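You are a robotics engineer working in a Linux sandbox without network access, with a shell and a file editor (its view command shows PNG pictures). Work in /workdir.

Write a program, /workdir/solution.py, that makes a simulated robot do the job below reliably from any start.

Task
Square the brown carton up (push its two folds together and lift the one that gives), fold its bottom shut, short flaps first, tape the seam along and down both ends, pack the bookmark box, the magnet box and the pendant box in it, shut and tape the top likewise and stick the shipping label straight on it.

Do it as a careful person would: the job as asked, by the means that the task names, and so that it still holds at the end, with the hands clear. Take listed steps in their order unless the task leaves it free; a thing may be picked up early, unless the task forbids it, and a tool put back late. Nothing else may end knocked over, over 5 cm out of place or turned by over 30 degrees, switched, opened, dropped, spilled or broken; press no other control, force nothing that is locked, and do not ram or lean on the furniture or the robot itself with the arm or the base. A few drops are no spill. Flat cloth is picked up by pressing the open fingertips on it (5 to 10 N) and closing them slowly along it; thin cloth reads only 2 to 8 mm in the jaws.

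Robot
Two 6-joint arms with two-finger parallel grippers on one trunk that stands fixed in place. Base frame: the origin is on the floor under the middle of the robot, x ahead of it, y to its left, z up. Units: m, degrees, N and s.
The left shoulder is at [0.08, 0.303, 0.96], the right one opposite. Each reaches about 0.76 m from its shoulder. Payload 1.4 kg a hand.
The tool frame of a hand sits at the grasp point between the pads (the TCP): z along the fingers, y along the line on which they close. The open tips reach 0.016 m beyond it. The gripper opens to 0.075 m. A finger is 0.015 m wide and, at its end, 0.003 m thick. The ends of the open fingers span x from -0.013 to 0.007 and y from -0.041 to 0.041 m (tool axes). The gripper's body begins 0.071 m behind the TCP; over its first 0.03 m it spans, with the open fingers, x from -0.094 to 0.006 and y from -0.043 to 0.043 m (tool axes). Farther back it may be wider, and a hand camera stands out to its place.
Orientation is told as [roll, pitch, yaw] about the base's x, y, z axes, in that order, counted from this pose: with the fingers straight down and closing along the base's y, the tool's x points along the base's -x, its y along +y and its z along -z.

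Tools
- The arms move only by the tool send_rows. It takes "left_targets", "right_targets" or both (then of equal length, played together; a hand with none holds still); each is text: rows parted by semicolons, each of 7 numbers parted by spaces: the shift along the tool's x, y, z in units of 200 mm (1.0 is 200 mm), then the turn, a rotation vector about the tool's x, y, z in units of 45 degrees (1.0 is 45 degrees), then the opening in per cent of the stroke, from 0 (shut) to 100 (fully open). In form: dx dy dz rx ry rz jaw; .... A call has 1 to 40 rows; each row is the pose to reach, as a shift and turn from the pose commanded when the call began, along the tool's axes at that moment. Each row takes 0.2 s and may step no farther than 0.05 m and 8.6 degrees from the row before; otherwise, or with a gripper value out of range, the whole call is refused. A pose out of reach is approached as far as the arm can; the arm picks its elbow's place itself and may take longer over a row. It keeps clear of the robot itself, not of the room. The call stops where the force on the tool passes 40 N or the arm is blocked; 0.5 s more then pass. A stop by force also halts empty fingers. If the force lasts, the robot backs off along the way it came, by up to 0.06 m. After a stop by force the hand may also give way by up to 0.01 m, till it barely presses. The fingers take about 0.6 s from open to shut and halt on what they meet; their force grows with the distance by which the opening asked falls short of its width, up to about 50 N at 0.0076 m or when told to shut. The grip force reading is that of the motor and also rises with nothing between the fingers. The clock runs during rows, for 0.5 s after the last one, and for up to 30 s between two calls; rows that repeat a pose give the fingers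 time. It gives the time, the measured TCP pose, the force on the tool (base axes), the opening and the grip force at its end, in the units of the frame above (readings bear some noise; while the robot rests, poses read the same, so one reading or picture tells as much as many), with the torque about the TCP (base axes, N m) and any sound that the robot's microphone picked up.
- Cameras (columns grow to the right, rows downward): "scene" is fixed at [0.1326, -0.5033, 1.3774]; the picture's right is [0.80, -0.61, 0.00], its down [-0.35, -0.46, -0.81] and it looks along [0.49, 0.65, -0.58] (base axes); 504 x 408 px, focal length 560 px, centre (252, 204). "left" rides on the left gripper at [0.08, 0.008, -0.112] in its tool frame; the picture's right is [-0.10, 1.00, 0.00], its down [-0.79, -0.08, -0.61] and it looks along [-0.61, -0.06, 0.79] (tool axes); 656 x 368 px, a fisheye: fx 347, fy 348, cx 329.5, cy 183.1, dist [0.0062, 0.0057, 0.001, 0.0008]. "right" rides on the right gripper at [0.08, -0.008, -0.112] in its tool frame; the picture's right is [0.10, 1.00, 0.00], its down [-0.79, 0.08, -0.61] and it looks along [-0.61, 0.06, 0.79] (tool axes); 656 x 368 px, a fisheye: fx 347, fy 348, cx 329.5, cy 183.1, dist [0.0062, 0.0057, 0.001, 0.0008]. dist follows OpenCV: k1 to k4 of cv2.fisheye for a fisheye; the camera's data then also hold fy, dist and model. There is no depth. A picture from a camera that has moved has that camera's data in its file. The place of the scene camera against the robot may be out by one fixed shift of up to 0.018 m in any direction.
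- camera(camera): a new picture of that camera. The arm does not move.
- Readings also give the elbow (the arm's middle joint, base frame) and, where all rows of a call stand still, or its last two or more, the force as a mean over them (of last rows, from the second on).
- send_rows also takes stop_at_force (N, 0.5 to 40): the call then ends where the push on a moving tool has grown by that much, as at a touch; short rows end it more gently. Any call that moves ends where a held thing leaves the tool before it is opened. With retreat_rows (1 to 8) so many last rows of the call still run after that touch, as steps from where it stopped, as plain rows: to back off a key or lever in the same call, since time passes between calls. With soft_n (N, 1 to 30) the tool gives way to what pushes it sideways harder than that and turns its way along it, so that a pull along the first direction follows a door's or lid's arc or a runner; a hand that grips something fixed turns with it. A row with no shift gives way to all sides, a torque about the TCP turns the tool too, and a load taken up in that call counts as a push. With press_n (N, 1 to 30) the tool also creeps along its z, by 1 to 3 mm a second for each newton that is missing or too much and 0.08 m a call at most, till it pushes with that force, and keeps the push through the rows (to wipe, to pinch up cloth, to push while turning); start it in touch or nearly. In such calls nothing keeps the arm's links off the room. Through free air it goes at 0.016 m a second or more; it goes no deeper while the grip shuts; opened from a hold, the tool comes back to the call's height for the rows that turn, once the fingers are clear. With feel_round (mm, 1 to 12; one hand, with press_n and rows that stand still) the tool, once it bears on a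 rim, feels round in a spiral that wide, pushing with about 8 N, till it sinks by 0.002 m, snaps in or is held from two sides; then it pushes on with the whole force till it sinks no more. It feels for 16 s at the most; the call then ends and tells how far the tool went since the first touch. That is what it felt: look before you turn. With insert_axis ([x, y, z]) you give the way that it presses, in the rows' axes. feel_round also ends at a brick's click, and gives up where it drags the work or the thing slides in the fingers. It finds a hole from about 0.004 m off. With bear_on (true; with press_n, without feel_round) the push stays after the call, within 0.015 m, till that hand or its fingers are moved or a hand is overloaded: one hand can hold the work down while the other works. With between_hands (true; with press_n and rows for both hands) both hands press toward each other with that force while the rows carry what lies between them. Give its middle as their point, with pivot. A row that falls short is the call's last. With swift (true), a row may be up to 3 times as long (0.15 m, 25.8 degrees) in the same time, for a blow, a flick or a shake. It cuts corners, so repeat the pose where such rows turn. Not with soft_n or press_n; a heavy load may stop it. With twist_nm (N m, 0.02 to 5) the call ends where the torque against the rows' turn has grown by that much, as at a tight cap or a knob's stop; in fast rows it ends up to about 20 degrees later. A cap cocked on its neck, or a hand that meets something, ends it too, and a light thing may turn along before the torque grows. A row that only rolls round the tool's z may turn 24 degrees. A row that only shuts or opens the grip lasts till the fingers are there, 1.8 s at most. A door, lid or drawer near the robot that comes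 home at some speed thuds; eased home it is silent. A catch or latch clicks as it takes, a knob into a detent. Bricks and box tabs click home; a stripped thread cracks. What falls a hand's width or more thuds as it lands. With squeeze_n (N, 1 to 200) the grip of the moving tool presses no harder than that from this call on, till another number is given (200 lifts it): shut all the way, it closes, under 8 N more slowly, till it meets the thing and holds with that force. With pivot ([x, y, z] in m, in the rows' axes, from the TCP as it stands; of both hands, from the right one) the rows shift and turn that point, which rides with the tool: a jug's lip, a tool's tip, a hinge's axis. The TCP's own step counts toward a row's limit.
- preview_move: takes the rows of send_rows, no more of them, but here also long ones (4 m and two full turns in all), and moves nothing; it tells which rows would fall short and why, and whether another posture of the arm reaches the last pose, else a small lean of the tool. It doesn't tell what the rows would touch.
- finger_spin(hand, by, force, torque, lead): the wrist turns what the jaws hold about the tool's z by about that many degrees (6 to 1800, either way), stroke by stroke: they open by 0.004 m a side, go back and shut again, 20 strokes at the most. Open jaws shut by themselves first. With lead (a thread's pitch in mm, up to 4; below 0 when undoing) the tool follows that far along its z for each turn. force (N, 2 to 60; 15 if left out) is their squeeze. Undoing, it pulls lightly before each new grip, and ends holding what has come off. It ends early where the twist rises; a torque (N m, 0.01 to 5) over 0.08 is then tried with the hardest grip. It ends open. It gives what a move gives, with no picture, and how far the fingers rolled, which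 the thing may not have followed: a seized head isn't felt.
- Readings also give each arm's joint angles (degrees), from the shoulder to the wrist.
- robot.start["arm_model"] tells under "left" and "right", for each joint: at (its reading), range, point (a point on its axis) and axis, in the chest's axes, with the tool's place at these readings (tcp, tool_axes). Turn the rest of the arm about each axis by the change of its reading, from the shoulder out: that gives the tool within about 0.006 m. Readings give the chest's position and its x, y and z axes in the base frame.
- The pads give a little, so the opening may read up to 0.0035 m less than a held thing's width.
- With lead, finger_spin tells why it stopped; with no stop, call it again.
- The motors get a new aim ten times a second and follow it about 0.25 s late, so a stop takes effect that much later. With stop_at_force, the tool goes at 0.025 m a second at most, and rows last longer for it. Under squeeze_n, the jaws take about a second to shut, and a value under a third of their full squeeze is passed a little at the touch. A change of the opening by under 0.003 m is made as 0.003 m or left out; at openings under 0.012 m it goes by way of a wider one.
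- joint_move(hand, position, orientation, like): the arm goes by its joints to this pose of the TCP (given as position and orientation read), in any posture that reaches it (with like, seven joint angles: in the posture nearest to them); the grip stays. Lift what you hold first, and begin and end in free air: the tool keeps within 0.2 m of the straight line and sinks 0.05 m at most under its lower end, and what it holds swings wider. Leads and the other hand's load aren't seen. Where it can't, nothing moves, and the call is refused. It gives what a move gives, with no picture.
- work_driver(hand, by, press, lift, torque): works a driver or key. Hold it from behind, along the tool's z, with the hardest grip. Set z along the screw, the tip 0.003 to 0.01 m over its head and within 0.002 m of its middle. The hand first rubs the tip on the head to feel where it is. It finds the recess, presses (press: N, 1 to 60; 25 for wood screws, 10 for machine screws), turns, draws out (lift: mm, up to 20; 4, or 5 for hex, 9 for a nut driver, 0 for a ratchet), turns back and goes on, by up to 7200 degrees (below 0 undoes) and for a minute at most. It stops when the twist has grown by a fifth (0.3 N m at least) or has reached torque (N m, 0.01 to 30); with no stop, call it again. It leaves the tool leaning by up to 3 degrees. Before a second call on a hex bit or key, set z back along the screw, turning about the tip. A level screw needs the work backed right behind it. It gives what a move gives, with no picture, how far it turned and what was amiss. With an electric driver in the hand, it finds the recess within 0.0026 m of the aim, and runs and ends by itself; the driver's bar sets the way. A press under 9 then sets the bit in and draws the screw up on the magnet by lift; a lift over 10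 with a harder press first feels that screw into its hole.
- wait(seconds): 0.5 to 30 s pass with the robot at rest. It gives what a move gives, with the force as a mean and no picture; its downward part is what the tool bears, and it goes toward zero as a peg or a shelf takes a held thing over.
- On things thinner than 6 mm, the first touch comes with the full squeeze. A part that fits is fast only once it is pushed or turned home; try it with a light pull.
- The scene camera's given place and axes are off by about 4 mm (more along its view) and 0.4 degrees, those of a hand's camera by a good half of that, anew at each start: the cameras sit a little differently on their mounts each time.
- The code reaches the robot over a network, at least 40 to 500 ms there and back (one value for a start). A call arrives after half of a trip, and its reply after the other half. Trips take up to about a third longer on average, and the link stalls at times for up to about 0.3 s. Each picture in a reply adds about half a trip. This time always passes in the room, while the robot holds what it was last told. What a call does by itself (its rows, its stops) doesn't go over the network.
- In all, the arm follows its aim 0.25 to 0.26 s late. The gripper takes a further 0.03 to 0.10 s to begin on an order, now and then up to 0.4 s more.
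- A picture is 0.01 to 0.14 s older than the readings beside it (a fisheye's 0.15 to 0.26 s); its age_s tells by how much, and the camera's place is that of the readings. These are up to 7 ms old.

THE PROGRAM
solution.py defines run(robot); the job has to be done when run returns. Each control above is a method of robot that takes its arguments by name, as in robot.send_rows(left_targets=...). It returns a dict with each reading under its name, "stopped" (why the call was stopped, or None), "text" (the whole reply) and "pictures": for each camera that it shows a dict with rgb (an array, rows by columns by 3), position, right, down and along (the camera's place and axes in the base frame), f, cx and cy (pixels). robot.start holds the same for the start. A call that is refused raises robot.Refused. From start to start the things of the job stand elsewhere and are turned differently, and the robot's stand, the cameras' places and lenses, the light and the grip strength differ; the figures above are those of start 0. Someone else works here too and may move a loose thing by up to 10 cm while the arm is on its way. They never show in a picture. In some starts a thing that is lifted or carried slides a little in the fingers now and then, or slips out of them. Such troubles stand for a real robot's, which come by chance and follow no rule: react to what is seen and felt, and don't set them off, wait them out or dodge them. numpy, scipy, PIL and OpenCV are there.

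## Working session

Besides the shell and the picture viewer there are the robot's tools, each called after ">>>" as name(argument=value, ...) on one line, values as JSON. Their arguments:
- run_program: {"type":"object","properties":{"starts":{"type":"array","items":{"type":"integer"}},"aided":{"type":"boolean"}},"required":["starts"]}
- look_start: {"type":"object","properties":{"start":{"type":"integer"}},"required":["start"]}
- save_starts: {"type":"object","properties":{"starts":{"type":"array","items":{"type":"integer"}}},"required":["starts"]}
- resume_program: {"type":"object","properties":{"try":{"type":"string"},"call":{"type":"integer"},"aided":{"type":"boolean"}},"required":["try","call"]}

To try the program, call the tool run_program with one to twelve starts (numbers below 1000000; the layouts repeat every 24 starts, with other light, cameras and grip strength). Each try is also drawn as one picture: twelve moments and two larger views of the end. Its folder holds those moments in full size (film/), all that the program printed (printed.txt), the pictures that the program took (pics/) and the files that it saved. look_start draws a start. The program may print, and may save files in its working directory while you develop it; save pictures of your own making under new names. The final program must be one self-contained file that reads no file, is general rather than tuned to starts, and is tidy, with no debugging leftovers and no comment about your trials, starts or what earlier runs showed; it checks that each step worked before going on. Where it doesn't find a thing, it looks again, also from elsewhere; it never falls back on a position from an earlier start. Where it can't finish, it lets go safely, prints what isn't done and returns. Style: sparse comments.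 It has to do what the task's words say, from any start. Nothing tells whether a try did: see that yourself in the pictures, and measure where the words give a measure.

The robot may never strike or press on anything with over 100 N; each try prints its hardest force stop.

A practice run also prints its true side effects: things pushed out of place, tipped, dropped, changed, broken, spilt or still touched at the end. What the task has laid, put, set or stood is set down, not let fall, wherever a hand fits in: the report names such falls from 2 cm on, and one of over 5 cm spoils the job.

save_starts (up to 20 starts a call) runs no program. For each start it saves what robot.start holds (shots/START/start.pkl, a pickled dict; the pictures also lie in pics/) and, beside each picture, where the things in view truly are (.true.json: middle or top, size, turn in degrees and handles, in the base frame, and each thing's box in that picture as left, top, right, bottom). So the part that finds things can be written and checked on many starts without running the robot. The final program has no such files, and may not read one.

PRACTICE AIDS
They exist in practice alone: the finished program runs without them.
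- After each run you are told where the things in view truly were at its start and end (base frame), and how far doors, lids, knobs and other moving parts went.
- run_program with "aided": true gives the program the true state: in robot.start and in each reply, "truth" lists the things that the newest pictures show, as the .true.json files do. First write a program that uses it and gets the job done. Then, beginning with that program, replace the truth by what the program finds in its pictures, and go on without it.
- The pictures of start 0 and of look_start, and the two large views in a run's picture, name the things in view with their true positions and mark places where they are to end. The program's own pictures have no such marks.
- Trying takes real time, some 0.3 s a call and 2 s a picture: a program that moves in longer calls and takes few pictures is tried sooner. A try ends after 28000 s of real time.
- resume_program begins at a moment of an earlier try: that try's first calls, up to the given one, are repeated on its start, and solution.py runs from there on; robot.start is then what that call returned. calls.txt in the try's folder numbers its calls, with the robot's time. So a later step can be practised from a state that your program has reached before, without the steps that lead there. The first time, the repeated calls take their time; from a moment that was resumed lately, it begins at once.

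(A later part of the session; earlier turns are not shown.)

```bash
cd /workdir && cat src/a_base.py src/b_arm.py src/d_rig.py src/e_space.py
```

```text
import itertools
import math

import cv2
import numpy as np
from scipy.optimize import least_squares
from scipy.spatial.transform import Rotation

TABLE = 0.74
EX, EY, EZ = np.eye(3)
DOWN = np.diag([-1.0, 1.0, -1.0])
STROKE = 0.075
HANDS = ("left", "right")


class Failed(Exception):
    pass


class Slipped(Failed):
    pass


# ---------------------------------------------------------------- geometry

def vec(*a):
    return np.array(a, float)


def unit(v):
    v = np.asarray(v, float)
    return v / np.linalg.norm(v)


def norm(v):
    return float(np.linalg.norm(v))


def wrap(deg, period=360.0):
    return (deg + period / 2) % period - period / 2


def highest(entries):
    return max(entries, key=lambda entry: entry[0])


def sin(deg):
    return math.sin(math.radians(deg))


def cos(deg):
    return math.cos(math.radians(deg))


def heading(v):
    return math.degrees(math.atan2(v[1], v[0]))


def expm(w):
    return cv2.Rodrigues(np.asarray(w, float))[0]


def logm(R):
    return Rotation.from_matrix(R).as_rotvec()


def rot(axis, deg):
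    return expm(unit(axis) * math.radians(deg))


def pose(p=(0, 0, 0), R=None):
    T = np.eye(4)
    T[:3, 3] = p
    if R is not None:
        T[:3, :3] = R
    return T


def flat_pose(x, y, yaw, z=TABLE):
    return pose((x, y, z), rot(EZ, yaw))


def inv(T):
    return pose(-T[:3, :3].T @ T[:3, 3], T[:3, :3].T)


def apply(T, p):
    return np.asarray(p, float) @ T[:3, :3].T + T[:3, 3]


def shifted(T, d):
    return pose(T[:3, 3] + d, T[:3, :3])


def turned(T, point, axis, deg):
    R = rot(axis, deg)
    return pose(point + R @ (T[:3, 3] - point), R @ T[:3, :3])


def blend(A, B, s):
    w = logm(A[:3, :3].T @ B[:3, :3])
    return pose(A[:3, 3] + s * (B[:3, 3] - A[:3, 3]), A[:3, :3] @ expm(s * w))


def gap(A, B):
    c = (np.trace(A[:3, :3].T @ B[:3, :3]) - 1) / 2
    return norm(A[:3, 3] - B[:3, 3]), math.degrees(math.acos(min(1.0, max(-1.0, c))))


def aim(z, x):
    """Tool axes with the fingers along z and the camera's side toward x."""
    z = unit(z)
    x = unit(np.asarray(x, float) - np.dot(x, z) * z)
    return np.column_stack([x, np.cross(z, x), z])


def from_rpy(rpy):
    return Rotation.from_euler("xyz", rpy, degrees=True).as_matrix() @ DOWN


def to_rpy(R):
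    return Rotation.from_matrix(R @ DOWN).as_euler("xyz", degrees=True)
# ---------------------------------------------------------------- arm kinematics

MIRROR = {"left": -1.0, "right": 1.0}
LOW = vec(-148, -88, 2, -88, 2, -118)
HIGH = vec(173, 118, 175, 88, 178, 118)
SHOULDER_Z = 0.96
UPPER, FORE, WRIST = 0.264, math.hypot(0.245, 0.06), 0.074
FORE_BEND = math.atan2(0.245, 0.06)
WRIST_TO_TCP = vec(0.044, 0, 0.1663)
STIFFNESS = vec(300, 300, 300, 13.6, 13.6, 12)


def solve_arm(hand, T):
    """Joint angles for a tool pose and how far (degrees) they stay from the nearest limit."""
    s = MIRROR[hand]
    R = T[:3, :3]
    w = T[:3, 3] - R @ WRIST_TO_TCP - (0.06, -0.3 * s, SHOULDER_Z)
    a1 = math.atan2(w[1], w[0])
    c, n = math.cos(a1), math.sin(a1)
    M = np.array([[c, n, 0], [-n, c, 0], [0, 0, 1]]) @ R @ DOWN
    pitch = math.atan2(M[0, 2], M[2, 2])
    a5 = math.asin(max(-1.0, min(1.0, M[1, 2])))
    a6 = -math.atan2(M[1, 0], M[1, 1])
    r = math.hypot(w[0], w[1]) - 0.02 + WRIST * math.sin(pitch)
    z = w[2] + WRIST * math.cos(pitch)
    d = math.hypot(r, z)
    over = max(0.0, d - (UPPER + FORE - 1e-4))
    d = max(d - over, 0.03)
    inner = math.acos((UPPER ** 2 + d * d - FORE ** 2) / (2 * UPPER * d))
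    bend = math.acos((d * d - UPPER ** 2 - FORE ** 2) / (2 * UPPER * FORE))
    a2 = math.atan2(r, z) - inner
    a3 = bend - FORE_BEND
    q = np.degrees([s * a1, a2, a3, pitch - a2 - a3, s * a5, s * a6]) + (0, 0, 90, 90, 90, 0)
    q[3] = wrap(q[3])
    room = min((q - LOW).min(), (HIGH - q).min(), math.degrees(bend) - 15 - over * 500, (norm(w) - 0.16) * 500)
    return q, float(room)


def arm_frames(hand, q):
    """Poses of the upper arm, the forearm, the wrist's first link and the tool."""
    s = MIRROR[hand]
    R = rot(EZ, s * q[0])
    upper = pose(vec(0.06, -0.3 * s, SHOULDER_Z) + R @ (0.02, 0, 0), R @ rot(EY, q[1]))
    fore = upper @ pose((0, 0, UPPER), rot(EY, q[2] - 90))
    wrist = fore @ pose((0.245, 0, 0.06), rot(EY, q[3] - 90))
    R = rot(EX, -s * (q[4] - 90)) @ rot(EZ, -s * q[5]) @ DOWN
    return upper, fore, wrist, wrist @ pose(R @ WRIST_TO_TCP - (0, 0, WRIST), R)


def room(hand, *poses):
    return min(solve_arm(hand, T)[1] for T in poses)


def within_reach(hand, T):
    q, spare = solve_arm(hand, T)
    if spare >= 1:
        return T
    q = np.clip(q, LOW + 1, HIGH - 1)
    q[2] = max(q[2], 105 - math.degrees(FORE_BEND))
    return arm_frames(hand, q)[-1]


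def jacobian(hand, q):
    """Columns: TCP shift (m) and turn (rad) for one radian of each joint."""
    T = arm_frames(hand, q)[-1]
    J = np.zeros((6, 6))
    for i in range(6):
        U = arm_frames(hand, q + 0.01 * np.eye(6)[i])[-1]
        J[:, i] = np.r_[U[:3, 3] - T[:3, 3], logm(U[:3, :3] @ T[:3, :3].T)] / math.radians(0.01)
    return J


def levers(hand, q):
    """The lever (m) of the hand's weight about each joint, counted from a middle posture."""
    upper, fore, wrist, T = arm_frames(hand, q)
    knuckle = apply(wrist, (0, 0, -WRIST))
    axes = vec(EZ, upper[:3, 1], fore[:3, 1], wrist[:3, 1], -MIRROR[hand] * wrist[:3, 0], MIRROR[hand] * T[:3, 2])
    arms = apply(T, (-0.035, 0, -0.11)) - vec(knuckle, upper[:3, 3], fore[:3, 3], wrist[:3, 3], knuckle, knuckle)
    return axes[:, 1] * arms[:, 0] - axes[:, 0] * arms[:, 1] - (0, 0.35, 0.25, 0.05, 0, 0)


def pushing(hand, T, *loads):
    """The pose to ask for so that the soft arm stays at T while it exerts each (force, point)."""
    wrench = np.zeros(6)
    for load in loads:
        force, point = load if isinstance(load, tuple) else (load, T[:3, 3])
        wrench += np.r_[force, np.cross(point - T[:3, 3], force)]
    q = solve_arm(hand, T)[0]
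    give = np.degrees(jacobian(hand, q).T @ wrench / STIFFNESS)
    return arm_frames(hand, q + give)[-1] @ inv(arm_frames(hand, q)[-1]) @ T
# ---------------------------------------------------------------- motion

class Rig:
    """Both arms, moved by absolute poses."""

    def __init__(self, robot):
        self.robot = robot
        self.cmd, self.asked, self.at, self.read, self.cast = {}, {}, {}, {}, {}
        self.offset = {h: np.zeros((2, 6)) for h in HANDS}
        self.mount = {c: np.eye(4) for c in HANDS + ("scene",)}
        self.held, self.gentle, self.heard = dict.fromkeys(HANDS, 0.0), set(), ""
        self.take(robot.start)
        self.resync(*HANDS)
        self.jaw = {h: self.opening(h) for h in HANDS}

    def resync(self, *hands):
        for h in hands:
            self.cmd[h], self.asked[h] = self.at[h].copy(), self.read[h].copy()

    def corrected(self, hand, T, sign=1.0):
        """The true pose for a read one, or (sign -1) the pose to ask for."""
        q = solve_arm(hand, T)[0]
        fixed, sag = self.offset[hand]
        return arm_frames(hand, q + sign * (fixed + sag * levers(hand, q)))[-1] @ inv(arm_frames(hand, q)[-1]) @ T

    def recount(self):
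        self.cmd = {h: self.corrected(h, self.asked[h]) for h in HANDS}
        self.take(self.last)

    def take(self, reply):
        if "left_position" in reply:
            self.last = reply
            self.heard += str(reply.get("heard") or "")
            for h in HANDS:
                self.read[h] = pose(reply[h + "_position"], from_rpy(reply[h + "_orientation"]))
                self.at[h] = self.corrected(h, self.read[h])
        return reply

    def opening(self, hand):
        return float(self.last[hand + "_opening"])

    def check_grips(self):
        for h, width in self.held.items():
            if self.jaw[h] == 0 and self.opening(h) < max(width - 0.005, width / 3):
                self.held[h] = 0.0
                self.resync(*HANDS)
                raise Slipped(f"the {h} hand has lost its load")

    def force(self, hand):
        return np.array(self.last[hand + "_force"], float)

    def joints(self, hand):
        return np.delete(np.array(self.last[hand + "_joint angles"], float), 2)

    def look(self, camera, data=None):
        if data is None:
            data = self.robot.camera(camera=camera)["pictures"][camera]
        view = View(data, self.cast.get(camera))
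        self.cast.setdefault(camera, view.cast)
        view.name, view.given, view.read = camera, view.T.copy(), self.read.get(camera)
        if camera in HANDS:
            for part in hand_hulls(self.opening(camera)):
                view.hide_hull(apply(view.read, part))
        self.repose(view)
        for h in HANDS:
            if h != camera:
                view.hide_balls(arm_balls(h, self.at[h], self.opening(h)))
                view.hide_hull(apply(self.at[h], np.vstack(hand_hulls(self.opening(h)))))
        return view

    def repose(self, view):
        view.T = view.given @ self.mount[view.name]
        if view.name in HANDS:
            view.T = self.corrected(view.name, view.read) @ inv(view.read) @ view.T

    def wait(self, seconds):
        self.take(self.robot.wait(seconds=seconds))

    def play(self, tracks, **options):
        """Send per-hand lists of (pose, opening), one entry a row."""
        emptied = {h for h in self.gentle & set(tracks) if not self.held[h]}
        if emptied:
            options, self.gentle = {"squeeze_n": 200, **options}, self.gentle - emptied
        n = max(len(t) for t in tracks.values())
        tracks = {h: list(t) + [t[-1]] * (n - len(t)) for h, t in tracks.items()}
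        size = math.ceil(n / math.ceil(n / 40))
        for first in range(0, n, size):
            args, ends = {}, {}
            for h, track in tracks.items():
                rows, ask, back = [], self.asked[h], inv(self.asked[h])
                for T, jaw in track[first:first + size]:
                    if room(h, self.corrected(h, T, -1)) < 0: print("OUT OF REACH", h, solve_arm(h, T)[0].round())  # DEBUG
                    goal = within_reach(h, self.corrected(h, T, -1))
                    ask = blend(ask, goal, 1 / max(1.0, *np.divide(gap(ask, goal), (0.049, 8.5))))
                    D = back @ ask
                    row = [*D[:3, 3] / 0.2, *np.degrees(logm(D[:3, :3])) / 45, np.clip(jaw / STROKE * 100, 0, 100)]
                    rows.append(" ".join(f"{v:.5f}" for v in row))
                args[h + "_targets"], ends[h] = "; ".join(rows), (T, ask, jaw)
            reply = self.take(self.robot.send_rows(**args, **options))
            for h, end in ends.items():
                self.cmd[h], self.asked[h], self.jaw[h] = end
            self.check_grips()
            if reply["stopped"]:
                self.resync(*HANDS)
                return reply["stopped"]
            short = [h for h in HANDS if f"{h} hand out of reach" in reply["text"]]
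            if short:
                self.resync(*short)
                return "out of reach"
        return None

    def move(self, speed=0.12, turn=35.0, hold=0, jaw=None, options=None, **paths):
        """Lead hands through lists of poses; lists of equal length are kept in step."""
        paths = {h: [self.cmd[h]] + (p if isinstance(p, list) else [p]) for h, p in paths.items()}
        legs = max(len(p) for p in paths.values())
        paths = {h: p + [p[-1]] * (legs - len(p)) for h, p in paths.items()}
        cost = [0.0]
        for i in range(1, legs):
            gaps = np.array([gap(p[i - 1], p[i]) for p in paths.values()])
            cost.append(cost[-1] + max(1e-6, (gaps / (min(speed * 0.2, 0.045), min(turn * 0.2, 8.0))).max()))
        n = max(1, math.ceil(cost[-1]))
        marks = np.interp(np.arange(1, n + 1) * cost[-1] / n, cost, np.arange(legs))
        tracks = {}
        for h, p in paths.items():
            want = jaw.get(h, self.jaw[h]) if isinstance(jaw, dict) else self.jaw[h] if jaw is None else jaw
            tracks[h] = []
            for m in marks:
                i = min(int(m), legs - 2)
                tracks[h].append((blend(p[i], p[i + 1], m - i), want))
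            tracks[h] += [tracks[h][-1]] * hold
        return self.play(tracks, **(options or {}))

    def grip(self, hand, squeeze):
        """Shut the jaws with this force; returns their opening."""
        self.play({hand: [(self.cmd[hand], 0.0)] * 7}, squeeze_n=squeeze)
        self.held[hand] = self.opening(hand)
        self.gentle.add(hand)
        return self.held[hand]

    def release(self, hand, width):
        self.play({hand: [(self.cmd[hand], width)] * 3})
        self.held[hand] = 0.0
# ---------------------------------------------------------------- clearance

class Block:
    """An obstacle: a box with its pose and half sizes."""

    def __init__(self, T, half):
        self.T, self.half = T, np.asarray(half, float)

    def distance(self, points):
        d = np.abs((points - self.T[:3, 3]) @ self.T[:3, :3]) - self.half
        return np.linalg.norm(np.maximum(d, 0), axis=-1) + np.minimum(d.max(-1), 0)


def chain(a, b, n):
    return np.linspace(np.asarray(a, float), np.asarray(b, float), n)


def hand_balls(jaw):
    """Balls (x, y, z, radius) in tool axes that cover the hand behind its fingertips."""
    parts = [chain((-0.044, 0, -0.1, 0.03), (-0.044, 0, -0.17, 0.036), 4),
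             chain((0, 0, -0.135, 0.008), (0.08, 0, -0.112, 0.018), 4)]
    for s in (-1, 1):
        inner, outer = s * (jaw / 2 + 0.003), s * (jaw / 2 + 0.017)
        parts += [chain((0.004, inner, -0.005, 0.005), (0.003, outer, -0.058, 0.006), 4),
                  chain((-0.028, inner, -0.005, 0.004), (-0.048, inner, -0.027, 0.004), 2),
                  chain((-0.074, inner, -0.039, 0.004), (-0.102, inner, -0.05, 0.004), 2),
                  chain((-0.025, outer, -0.058, 0.006), (-0.1, outer, -0.058, 0.006), 4),
                  chain((-0.002, s * 0.037, -0.077, 0.009), (-0.088, s * 0.037, -0.077, 0.009), 5)]
    return np.vstack(parts)


def hand_hulls(jaw):
    """Corners of the two fingers and of the hand's body, in tool axes."""
    finger = vec((0.008, 0, 0.016), (-0.013, 0, 0.016), (0.008, 0.003, 0.016), (0.008, 0.022, -0.053),
                 (0.008, 0, -0.06), (-0.105, 0, -0.047), (-0.1, 0.022, -0.055)) + (0, jaw / 2, 0)
    body = [(x, y, z) for x in (-0.105, 0.008) for y in (-0.048, 0.048) for z in (-0.068, -0.1)]
    return finger, finger * (1, -1, 1), np.array(body)


def placed(T, balls):
    return np.column_stack([apply(T, balls[:, :3]), balls[:, 3]])


LINK_BALLS = (chain((0, 0, 0.05, 0.048), (0, 0, UPPER, 0.05), 5),
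              np.vstack([chain((0, 0, 0.055, 0.048), (0.245, 0, 0.06, 0.042), 6)]),
              chain((0, 0, -0.07, 0.04), (0.06, 0, -0.07, 0.038), 3))


def arm_balls(hand, T, jaw):
    links = arm_frames(hand, solve_arm(hand, T)[0])
    return np.vstack([placed(T, hand_balls(jaw))] + [placed(L, b) for L, b in zip(links, LINK_BALLS)])


def clearance(balls, blocks):
    gaps = [balls[:, 2] - TABLE] + [b.distance(balls[:, :3]) for b in blocks]
    return float((np.min(gaps, 0) - balls[:, 3]).min())


def apart(a, b):
    d = np.linalg.norm(a[:, None, :3] - b[None, :, :3], axis=-1)
    return float((d - a[:, None, 3] - b[None, :, 3]).min())


def other(hand):
    return HANDS[hand == "left"]


def joint_line(hand, qa, qb, step=4.0):
    n = max(1, math.ceil(np.abs(qb - qa).max() / step))
    return [arm_frames(hand, qa + (qb - qa) * i / n)[-1] for i in range(1, n + 1)]


def free_way(hand, start, goal, blocks, partner, load, jaw, attempt=0, margin=0.02):
    """Poses from start to goal that keep clear of the blocks and the other arm."""
    def gap_at(T):
        balls = np.vstack([arm_balls(hand, T, jaw), placed(T, tip_balls(jaw) if load is None else load)])
        return min(clearance(balls, blocks), apart(balls, partner) - 0.01)

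    ends = [(T[:3, 3], gap_at(T) - 0.002) for T in (start, goal)]
    tight = min(5.0, room(hand, start, goal) - 0.2)

    def slack(way, floor):
        worst = 1.0
        for T in way:
            need = min([margin] + [g + 0.3 * norm(T[:3, 3] - p) for p, g in ends])
            worst = min(worst, gap_at(T) - need, (room(hand, T) - tight) * 0.01)
            if worst < floor:
                break
        return worst

    qa, qb = solve_arm(hand, start)[0], solve_arm(hand, goal)[0]
    lifts = [vec(0, -a, b, 0, 0, 0) for a, b in ((10, 0), (20, 0), (25, 15), (35, 0), (45, 20))]
    plans = [[]] + [via for d in lifts for via in ([(qa + qb) / 2 + d], [qa + d], [qb + d], [qa + d, qb + d])]
    plans, dice = plans[1 + 4 * attempt:] if attempt else plans, np.random.default_rng(attempt)
    for _ in range(150):
        plans.append([q + lifts[dice.integers(4)] + dice.normal(0, 18, 6) for q in (qa, qb)])
    best = (-1.0, None)
    for via in plans:
        stops = [qa] + [np.clip(q, LOW + 6, HIGH - 6) for q in via] + [qb]
        way = [T for a, b in zip(stops, stops[1:]) for T in joint_line(hand, a, b)]
        score = slack(way, best[0])
        if score > best[0]:
            best = (score, way)
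        if score >= 0:
            break
    if best[0] < -0.6 * margin:
        raise Failed(f"no free way for the {hand} hand")
    return best[1][:-1] + [goal]


def tip_balls(jaw):
    return np.array([(-0.003, s * (jaw / 2 + 0.002), 0.008, 0.008) for s in (-1, 1)])
```

```bash
cd /workdir && cat src/i_poses.py src/j_place.py
```

```text
# ---------------------------------------------------------------- hand poses
# A carton frame lies on the table; its x runs along the seam to the robot's right, its y away from the robot.

TIP = vec(-0.003, 0, 0.016)
FOLD_TILT = {"left": 30, "right": 24}
FOLD_CORNER = {"left": 0.0028, "right": 0.0023}
FLOOR = 0.011


def up(T, height):
    return shifted(T, EZ * height)


def tip_at(point, R, spot=TIP):
    return pose(point - R @ spot, R)


def inward(C, hand):
    return -MIRROR[hand] * C[:3, 0]


def end_axes(C, hand, tilt, pitch, skew=0.0):
    """Shut fingers at the hand's end of the carton, tilted away from it and pitched toward the robot."""
    upright = aim(inward(C, hand) * sin(tilt) - EZ * cos(tilt), -C[:3, 1])
    return rot(EZ, -MIRROR[hand] * skew) @ rot(C[:3, 0], pitch) @ upright


def at_fold(C, hand, along, height, pitch=20, extra_tilt=0.0):
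    R = end_axes(C, hand, FOLD_TILT[hand] + extra_tilt, pitch, 12)
    corner = (0.007, 0.003 * np.sign(R[:, 1] @ inward(C, hand)), 0.016)
    return tip_at(apply(C, (along, 0, height + FOLD_CORNER[hand])), R, corner)


def fold_at(angle):
    """Where the right fold stands, along and over the flat carton, with the end walls at this angle."""
    return 0.11 + 0.15 * cos(angle), 0.15 * (sin(angle) - sin(2))


def leaving_fold(C, pitch):
    return [at_fold(C, "left", along, height, pitch, 5) for along, height in ((-0.135, 0.04), (-0.17, 0.1), (-0.26, 0.16))]


def on_ridge(C, angle, force):
    """The right fingers on the raised fold while the end walls stand at this angle."""
    point = apply(C, (0.1145 + 0.15 * cos(angle), 0, 0.007 + 0.15 * sin(angle)))
    slant = max(0, 115 - angle)
    push = -(EZ * cos(slant) + C[:3, 0] * sin(slant)) * force
    return pushing("right", tip_at(point, end_axes(C, "right", -40, 28), (-0.003, 0, 0.003)), (push, point))


def on_end(C, hand, across, height, pitch, force=0.0, off=0.0, weight=0.0):
    """One fingertip on an end wall; two of them make a hinge."""
    R, n = end_axes(C, hand, 30, pitch, 9), inward(C, hand)
    point = apply(C, (0, across, height)) - n * (HALF_L + off)
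    T = tip_at(point, R, TIP + (0, 0.003 * np.sign(R[:, 1] @ n), 0))
    return pushing(hand, T, (n * force + EZ * weight / 2, point))


FINGER_RIDGES = np.vstack([chain((x, s * 0.003, 0.016), (back, s * 0.0143, -0.025), 21) - TIP
                           for x, back in ((0.006, 0.008), (-0.012, -0.05)) for s in (-1, 1)])


def on_flap(hand, hinge, inside, angle, radius, R, force=0.0, off=0.0):
    """The fingers against the outside of a flap that has turned inward by this angle."""
    outside, outward = EZ * sin(angle) - inside * cos(angle), inside * sin(angle) + EZ * cos(angle)
    ridges = FINGER_RIDGES @ R.T
    deepest = (ridges[ridges @ outward < 0.075 - radius] @ outside).min()
    point = hinge + outward * radius + outside * (0.0035 + off)
    return pushing(hand, tip_at(point - outside * deepest, R), (-outside * force, point))


def on_short_flap(C, hand, deck, angle, force=0.0, off=0.0):
    n = inward(C, hand)
    R = end_axes(C, hand, np.interp(angle, (0, 60, 110, 140), (30, 25, 14, 3)), 20)
    return on_flap(hand, apply(C, (0, -0.012, deck - 0.0065)) - n * 0.11, n, angle, 0.057, R, force, off)


def on_long_flap(C, hand, deck, angle, force=0.0, off=0.0):
    """The left hand pushes the near flap, the right hand hooks the far one."""
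    s = MIRROR[hand]
    R = end_axes(C, hand, 36, np.interp(angle, (0, 70), (33, 20)))
    hinge = apply(C, (s * np.interp(angle, (30, 80), (0, 0.012)), s * 0.075, deck - 0.0022))
    return on_flap(hand, hinge, -s * C[:3, 1], angle, 0.057, R, force, off)


def astride(C, height, force=0.0, along=-0.07):
    """The open left fingers on both long flaps."""
    point = apply(C, (along, 0, height))
    return pushing("left", tip_at(point, aim(C[:3, 0] - EZ, -C[:3, 0]), (0.007, 0, 0.016)), (-EZ * force, point))


def steadying(C, height, style, force=0.0):
    """The shut left fingers on the top, out of the gun's way."""
    along, across, bearing, slope, roll = style
    ahead, point = C[:3, 0] * cos(bearing) - C[:3, 1] * sin(bearing), apply(C, (along, across, height))
    R = aim(ahead * cos(slope) - EZ * sin(slope), -ahead) @ rot(EZ, roll)
    return pushing("left", tip_at(point, R), (-EZ * force, point))


# The gun's frame lies on the table under it. It is turned with one grasp and worked with the other.
GUN_WEIGHT, GUN_MASS, ROLLER = 4.7, vec(0.025, -0.005, 0.026), vec(0.1415, -0.0505, 0.029)
TURNING = pose((-0.058, -0.018, 0.024), aim(EX * sin(25) - EZ * cos(25), -EX))
WORKING = pose((-0.046, -0.018, 0.024), aim(-EZ, EX))
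GUN_GRASPS = [TURNING, WORKING] + [pose((-0.058, -0.018, 0.024), aim(EX * sin(a) - EZ * cos(a), -EX)) for a in (0, 40)]
GUN_BALLS = np.vstack([chain((-0.145, -0.018, 0.029, 0.017), (-0.02, -0.018, 0.029, 0.017), 6),
                       [(0.037 + 0.03 * cos(a), 0.0075 + 0.03 * sin(a), 0.029, 0.029) for a in range(0, 360, 45)],
                       [(0.095, -0.035, 0.029, 0.029), (*ROLLER, 0.024)]])


def bearing_gun(G, grasp, *loads):
    return pushing("right", G @ grasp, (EZ * GUN_WEIGHT, apply(G, GUN_MASS)), *loads)


def rolling(C, along, height, lean):
    """The gun with its roller's axle at this place over the seam, its handle leaning to the left."""
    u = C[:3, 0]
    x, y = u * sin(lean) - EZ * cos(lean), u * cos(lean) + EZ * sin(lean)
    return tip_at(apply(C, (along, 0, height)), np.column_stack([x, y, np.cross(x, y)]), ROLLER)


def taping(C, along, height, lean, force=0.0, bearing=90.0):
    """The right hand's pose for it; bearing tells from where the roller presses: 0 right, 90 above, 180 left."""
    G = rolling(C, along, height, lean)
    return bearing_gun(G, WORKING, (-(C[:3, 0] * cos(bearing) + EZ * sin(bearing)) * force, apply(G, ROLLER)))


def box_balls(name):
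    size = BOXES[name][1]
    r = size[2] / 2
    xs, ys = [np.linspace(-1, 1, math.ceil(s / r / 2) + 1) * (s / 2 - 0.7 * r) for s in size[:2]]
    return np.array([(x, y, r, r) for x in xs for y in ys])


def box_grasp(name, turn, lean, offset=0.0):
    """The hand in a box's frame; it leans toward its camera's side and grips that much off the middle."""
    tips = 0.008 if name == "bookmark" else 0.012
    height = tips + 0.016 * cos(lean) + max(0.008 * sin(lean), -0.013 * sin(lean))
    return flat_pose(0, 0, turn, 0) @ pose((offset, 0, height), aim(-EZ * cos(lean) - EX * sin(lean), EX))


def pressing(point, bearing, tilt, side):
    """Shut fingers with the long edge of their tip on a level face."""
    ahead = vec(cos(bearing), sin(bearing), 0)
    return tip_at(point, aim(ahead * sin(tilt) - EZ * cos(tilt), side * np.cross(EZ, ahead)))


PACKING_OFFSET = 0.016
# Across the carton, the level set on, and the hand's tilt toward the robot, which lifts the wrist over the far flap.
SEATS = {"bookmark": (0.041, FLOOR, 18), "magnet": (-0.023, FLOOR + 0.009, 0), "pendant": (-0.016, FLOOR + 0.032, 0)}


def packing_way(C, name, lean):
    """Poses of the right hand from above the flaps down to the box's seat; the heel goes in before the camera."""
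    across, floor, tilt = SEATS[name]
    held = box_grasp(name, 0, lean, PACKING_OFFSET)
    reach = BOXES[name][1] / 2
    height = floor + held[2, 3] * cos(tilt) + reach[1] * sin(tilt) + reach[0] * abs(sin(lean + 7))
    keys = ((0.03, 0.005, 0.235, 18), (0.03, 0.003, 0.17, 8), (0.03, 0, 0.115, tilt / 2), (0.014, across * 0.8, 0.09, tilt),
            (0.014, across, max(0.072, height + 0.008), tilt), (PACKING_OFFSET, across, height, tilt))
    return [C @ pose((a, b, z), rot(EX, t) @ box_grasp(name, 0, -7)[:3, :3]) for a, b, z, t in keys]


def label_grasp(twist, pitch, side):
    return pose((0.002 - LABEL_HALF[0], 0, FEEDER_TOP + 0.002), rot(EZ, twist) @ aim(EX * cos(pitch) - EZ * sin(pitch), side * EY))
# ---------------------------------------------------------------- the work place

BODY = [Block(pose((-0.1, 0, 0.45)), (0.25, 0.6, 0.45)), Block(pose((-0.05, 0, 1.1)), (0.09, 0.1, 0.4))]
GUN_PARTS = (((-0.085, -0.018, 0.029), (0.07, 0.013, 0.029)), ((0.037, 0.0075, 0.029), (0.053, 0.053, 0.029)),
             ((0.12, -0.04, 0.029), (0.035, 0.025, 0.029)))
FLAT_BULK = ((0.075, 0, 0.006), (0.185, FLAP_END, 0.006))


def rest_pose(hand):
    return arm_frames(hand, vec(4, 0, 92, 68, 90, 0))[-1]


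def lying(T, size):
    return Block(up(T, size[2] / 2), np.asarray(size) / 2)


def gun_blocks(G):
    return [Block(G @ pose(centre), half) for centre, half in GUN_PARTS]


def beside(balls, blocks):
    return min([1.0] + [float((b.distance(balls[:, :3]) - balls[:, 3]).min()) for b in blocks])


def first_good(options, score, enough):
    """The first option that scores enough, else the best; and its score."""
    best = (None, -1.0)
    for option in options:
        value = score(option)
        if value > best[1]:
            best = (option, value)
        if value >= enough:
            break
    return best


class Place:
    """What stands where, how to look at it, and free travel between it."""

    def __init__(self, robot):
        self.rig = Rig(robot)
        self.boxes, self.gun, self.label, self.carton = {}, None, None, None
        self.form, self.shear, self.bulk = None, 88.0, FLAT_BULK
        self.edge, self.wall, self.back = None, 0.41, 0.39
        self.load, self.carried, self.station = dict.fromkeys(HANDS), None, None
        self.gun_home = self.gun_turned = self.bending = self.pitch = None

    def blocks(self, *skip):
        out = BODY + [Block(pose((0.4, self.wall + 0.5, 1.0)), (1.0, 0.5, 1.0)),
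                      Block(self.edge @ pose((self.back, 0, 0), rot(EY, 20)) @ pose((0.2, 0, 0.1)), (0.2, 0.32, 0.25))]
        out += [lying(T, BOXES[name][1]) for name, T in self.boxes.items() if name not in skip]
        if self.gun is not None and "gun" not in skip:
            out += gun_blocks(self.gun)
        if self.label is not None and "label" not in skip:
            out.append(lying(self.label @ pose((0.026, 0, 0)), (0.12, 0.118, FEEDER_TOP)))
        if self.carton is not None and "carton" not in skip:
            out.append(Block(self.carton @ pose(self.bulk[0]), self.bulk[1]))
        return out

    def on_table(self, points):
        """How far the points stay behind the table's front edge."""
        return float(apply(inv(self.edge), points[..., :3])[..., 0].min())

    def slack(self, hand, poses, blocks, jaw=0.0, partner=None):
        """The least clearance (m) over some poses; a degree of room in the joints counts as 2 mm."""
        least = room(hand, *poses) * 0.002
        for T in poses if least > 0 else ():
            balls = arm_balls(hand, T, jaw)
            least = min(least, clearance(balls, blocks), beside(placed(T, tip_balls(jaw)), blocks),
                        1.0 if partner is None else apart(balls, partner))
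        return least

    def partner(self, hand):
        h, rig = other(hand), self.rig
        balls = arm_balls(h, rig.at[h], rig.jaw[h])
        return balls if self.load[h] is None else np.vstack([balls, placed(rig.at[h], self.load[h])])

    def travel(self, hand, goal, jaw=None, extra=()):
        rig, load = self.rig, self.load[hand]
        for attempt in range(4):
            way = free_way(hand, rig.cmd[hand], goal, self.blocks() + list(extra), self.partner(hand), load,
                           rig.jaw[hand] if jaw is None else jaw, attempt)
            stop = rig.move(speed=0.2 if load is None else 0.14, turn=40, jaw=jaw, **{hand: way})
            off = gap(rig.at[hand], goal)
            if not stop and off[0] < 0.035 and off[1] < 10:
                return
            print("  travel trouble", hand, stop, off)  # DEBUG
            rig.resync(hand)
        raise Failed(f"the {hand} arm does not get through")

    def rest(self, *hands):
        for h in hands:
            if max(gap(self.rig.cmd[h], rest_pose(h))) > 0.01:
                self.travel(h, rest_pose(h), jaw=0.0)

    def back_off(self):
        rig = self.rig
        rig.resync(*HANDS)
        rig.move(speed=0.06, **{h: up(rig.at[h], 0.04) for h in HANDS})

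    def snapshot(self, hand):
        self.rig.wait(0.5)
        return self.rig.look(hand)

    def view_from(self, hand, target, distances=(0.22, 0.3), elevations=(50, 90), near=None, avoid=(), extra=(), show=None, side=EZ):
        """A picture of a point from its given side, in a posture close to near and far from the pictures in avoid."""
        blocks, partner = self.blocks() + list(extra), self.partner(hand)
        q = solve_arm(hand, self.rig.cmd[hand] if near is None else near)[0]

        def cost(T):
            eye = apply(T, CAMERA)
            return (np.abs(solve_arm(hand, T)[0] - q).max() + 600 * max(0, 0.52 - unit(eye - target) @ side)
                    + (0 if show is None else 250 * (1 - in_sight(T, show)))
                    + sum(1500 * max(0, 0.15 - norm(eye - v.T[:3, 3])) for v in avoid))

        for T in sorted(viewpoints(hand, target, distances, elevations, 4000, 0 if show is None else 32), key=cost):
            if self.slack(hand, [T], blocks, partner=partner) > 0.02:
                self.travel(hand, T, jaw=0.0, extra=extra)
                return [self.snapshot(hand)]
        return []

    def seek(self, finder, name, hand, target, views=(), **where):
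        """Run a finder on the given pictures, then on new ones from further places."""
        views = list(views)
        found = finder(views) if views else None
        for attempt in range(4):
            if found is not None:
                return found
            if attempt == 2:
                where.update(distances=(0.3, 0.45), elevations=(35, 90))
            views += self.view_from(hand, target, avoid=views, **where)
            found = finder(views[-1:]) if views else None
            if found is None and attempt:
                found = finder(views + [self.rig.look("scene")])
        if found is None:
            raise Failed(f"the {name} is not to be seen")
        return found

    def hunt(self, finder, name, near, views=(), extra=()):
        """Like seek, but all over the table, beginning near a point."""
        views = list(views)
        spots = [apply(self.edge, (x, y, 0)) for x in (0.1, 0.3) for y in (-0.42, -0.14, 0.14, 0.36)]
        spots = [near] + sorted(spots, key=lambda spot: norm(spot - near))
        found = finder(views) if views else None
        while found is None and spots:
            spot = spots.pop(0)
            hand = HANDS[int(spot[1] < 0)]
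            self.rest(other(hand))
            new = self.view_from(hand, spot, (0.28, 0.42), (42, 90), extra=extra)
            views += new
            found = finder(new) if new else None
            found = finder(views) if found is None and len(views) > 1 else found
        if found is None:
            raise Failed(f"the {name} is not to be seen")
        return found

    def inspect(self, finder, name, hand, grasp, target, jaw):
        """Find a thing anew from close by, if possible with the hand already turned for its grasp."""
        T, views = tip_at(target, grasp[:3, :3], (-0.03, 0, 0.105)), []
        if unit(apply(T, CAMERA) - target)[2] > 0.65 and self.slack(hand, [T], self.blocks(), jaw, self.partner(hand)) > 0.012:
            self.travel(hand, T, jaw=jaw)
            views = [self.snapshot(hand)]
        return self.seek(finder, name, hand, target, views, near=up(grasp, 0.08))

    def set_carton(self, T, form):
        self.carton, self.form = T, form
        self.bulk = ((0, 0, form.half[2]), form.half + 0.003)

    def view_carton(self, hand, finder):
        near = on_end(self.carton, hand, -0.02, self.form.height + 0.03, 20, off=0.05)
        end = MIRROR[hand] * HALF_L
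        show = [(end, y, z) for y in (-0.04, 0.04) for z in np.linspace(0.02, self.form.height - 0.02, 4)]
        show += [self.form.half * (x, y, z) for x in (-1, 1) for y in (-1, 1) for z in (0, 2)]
        return self.seek(finder, "carton", hand, apply(self.carton, (0, 0, self.form.half[2])), distances=(0.33, 0.42),
                         elevations=(32, 55), near=near, show=apply(self.carton, show), side=-inward(self.carton, hand))

    def measure(self, *hands):
        """Find the opened carton anew with each of these hands; returns each picture with its own finding."""
        def finder(views):
            T, shear, share = find_carton(views[-1], self.form, self.carton)
            if share > 0.4:
                self.carton = T
            return (views[-1], T, shear) if share > 0.6 and views[-1].name in HANDS else None

        for _ in range(2):
            before, found = self.carton, []
            for h in hands:
                found.append(self.view_carton(h, finder))
            self.carton, self.shear = blend(found[0][1], found[-1][1], 0.5), (found[0][2] + found[-1][2]) / 2
            if gap(before, self.carton)[0] < 0.04:
                break
        return [f[:2] for f in found]

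    def survey(self):
        rig = self.rig
        views = [rig.look(c, data) for c, data in rig.robot.start["pictures"].items()]
        clutter = [Block(pose((0.8, 0, TABLE)), (0.6, 1.0, FEEDER_TOP))]
        for attempt in range(3):
            flat = spot_flat(views)
            if flat is None:
                rig.move(**{h: rest_pose(h) for h in HANDS})
                views = [rig.look(c) for c in ("scene",) + HANDS]
                continue
            self.edge = find_table_edge(views, flat)
            if self.edge is None:
                self.edge = flat @ flat_pose(0.075, -FLAP_END, 90, 0)
            self.rest("right", "left")
            views = [self.snapshot(h) for h in HANDS]
            for h in HANDS:
                blocks, partner = self.blocks() + clutter, self.partner(h)
                poses = [T for T in viewpoints(h, apply(flat, FLAT_BULK[0]), (0.29, 0.38), (50, 90), 2500)
                         if abs(T[:3, 1] @ flat[:3, 0]) > 0.45 and self.slack(h, [T], blocks, partner=partner) > 0.022]
                for T in varied(h, poses, 9, rig.cmd[h]) if poses else ():
                    self.travel(h, T, extra=clutter)
                    views.append(self.snapshot(h))
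                self.travel(h, rest_pose(h), extra=clutter)
            views.append(rig.look("scene"))
            self.carton, sound = adjust(rig, views, flat)
            if sound:
                break
            views = views[-1:] + [rig.look(c) for c in HANDS]
        else:
            raise Failed("the flat carton cannot be measured")
        edge = find_table_edge(views, self.carton)
        self.edge = self.edge if edge is None else edge
        left, right = apply(self.edge, (0.22, 0.32, 0)), apply(self.edge, (0.25, -0.35, 0))
        self.label = self.hunt(find_label, "label", left + self.edge[:3, 0] * 0.1, views, clutter)
        for name in BOXES:
            self.boxes[name] = self.hunt(lambda v: find_box(v, name), name + " box", left, views, clutter)
        self.gun = self.hunt(find_gun, "tape gun", right, views, clutter)
        self.widen()

    def widen(self):
        """The wall and the leaflet lie beyond all things."""
        corners = [apply(T, BOXES[name][1] * (a, b, 0)) for name, T in self.boxes.items() for a in (-0.5, 0.5) for b in (-0.5, 0.5)]
        self.wall = max(self.wall, max(p[1] for p in corners + [apply(self.label, (0, 0.06, 0))]) + 0.07)
        self.back = max(self.back, apply(inv(self.edge), corners)[:, 0].max() + 0.03)
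```

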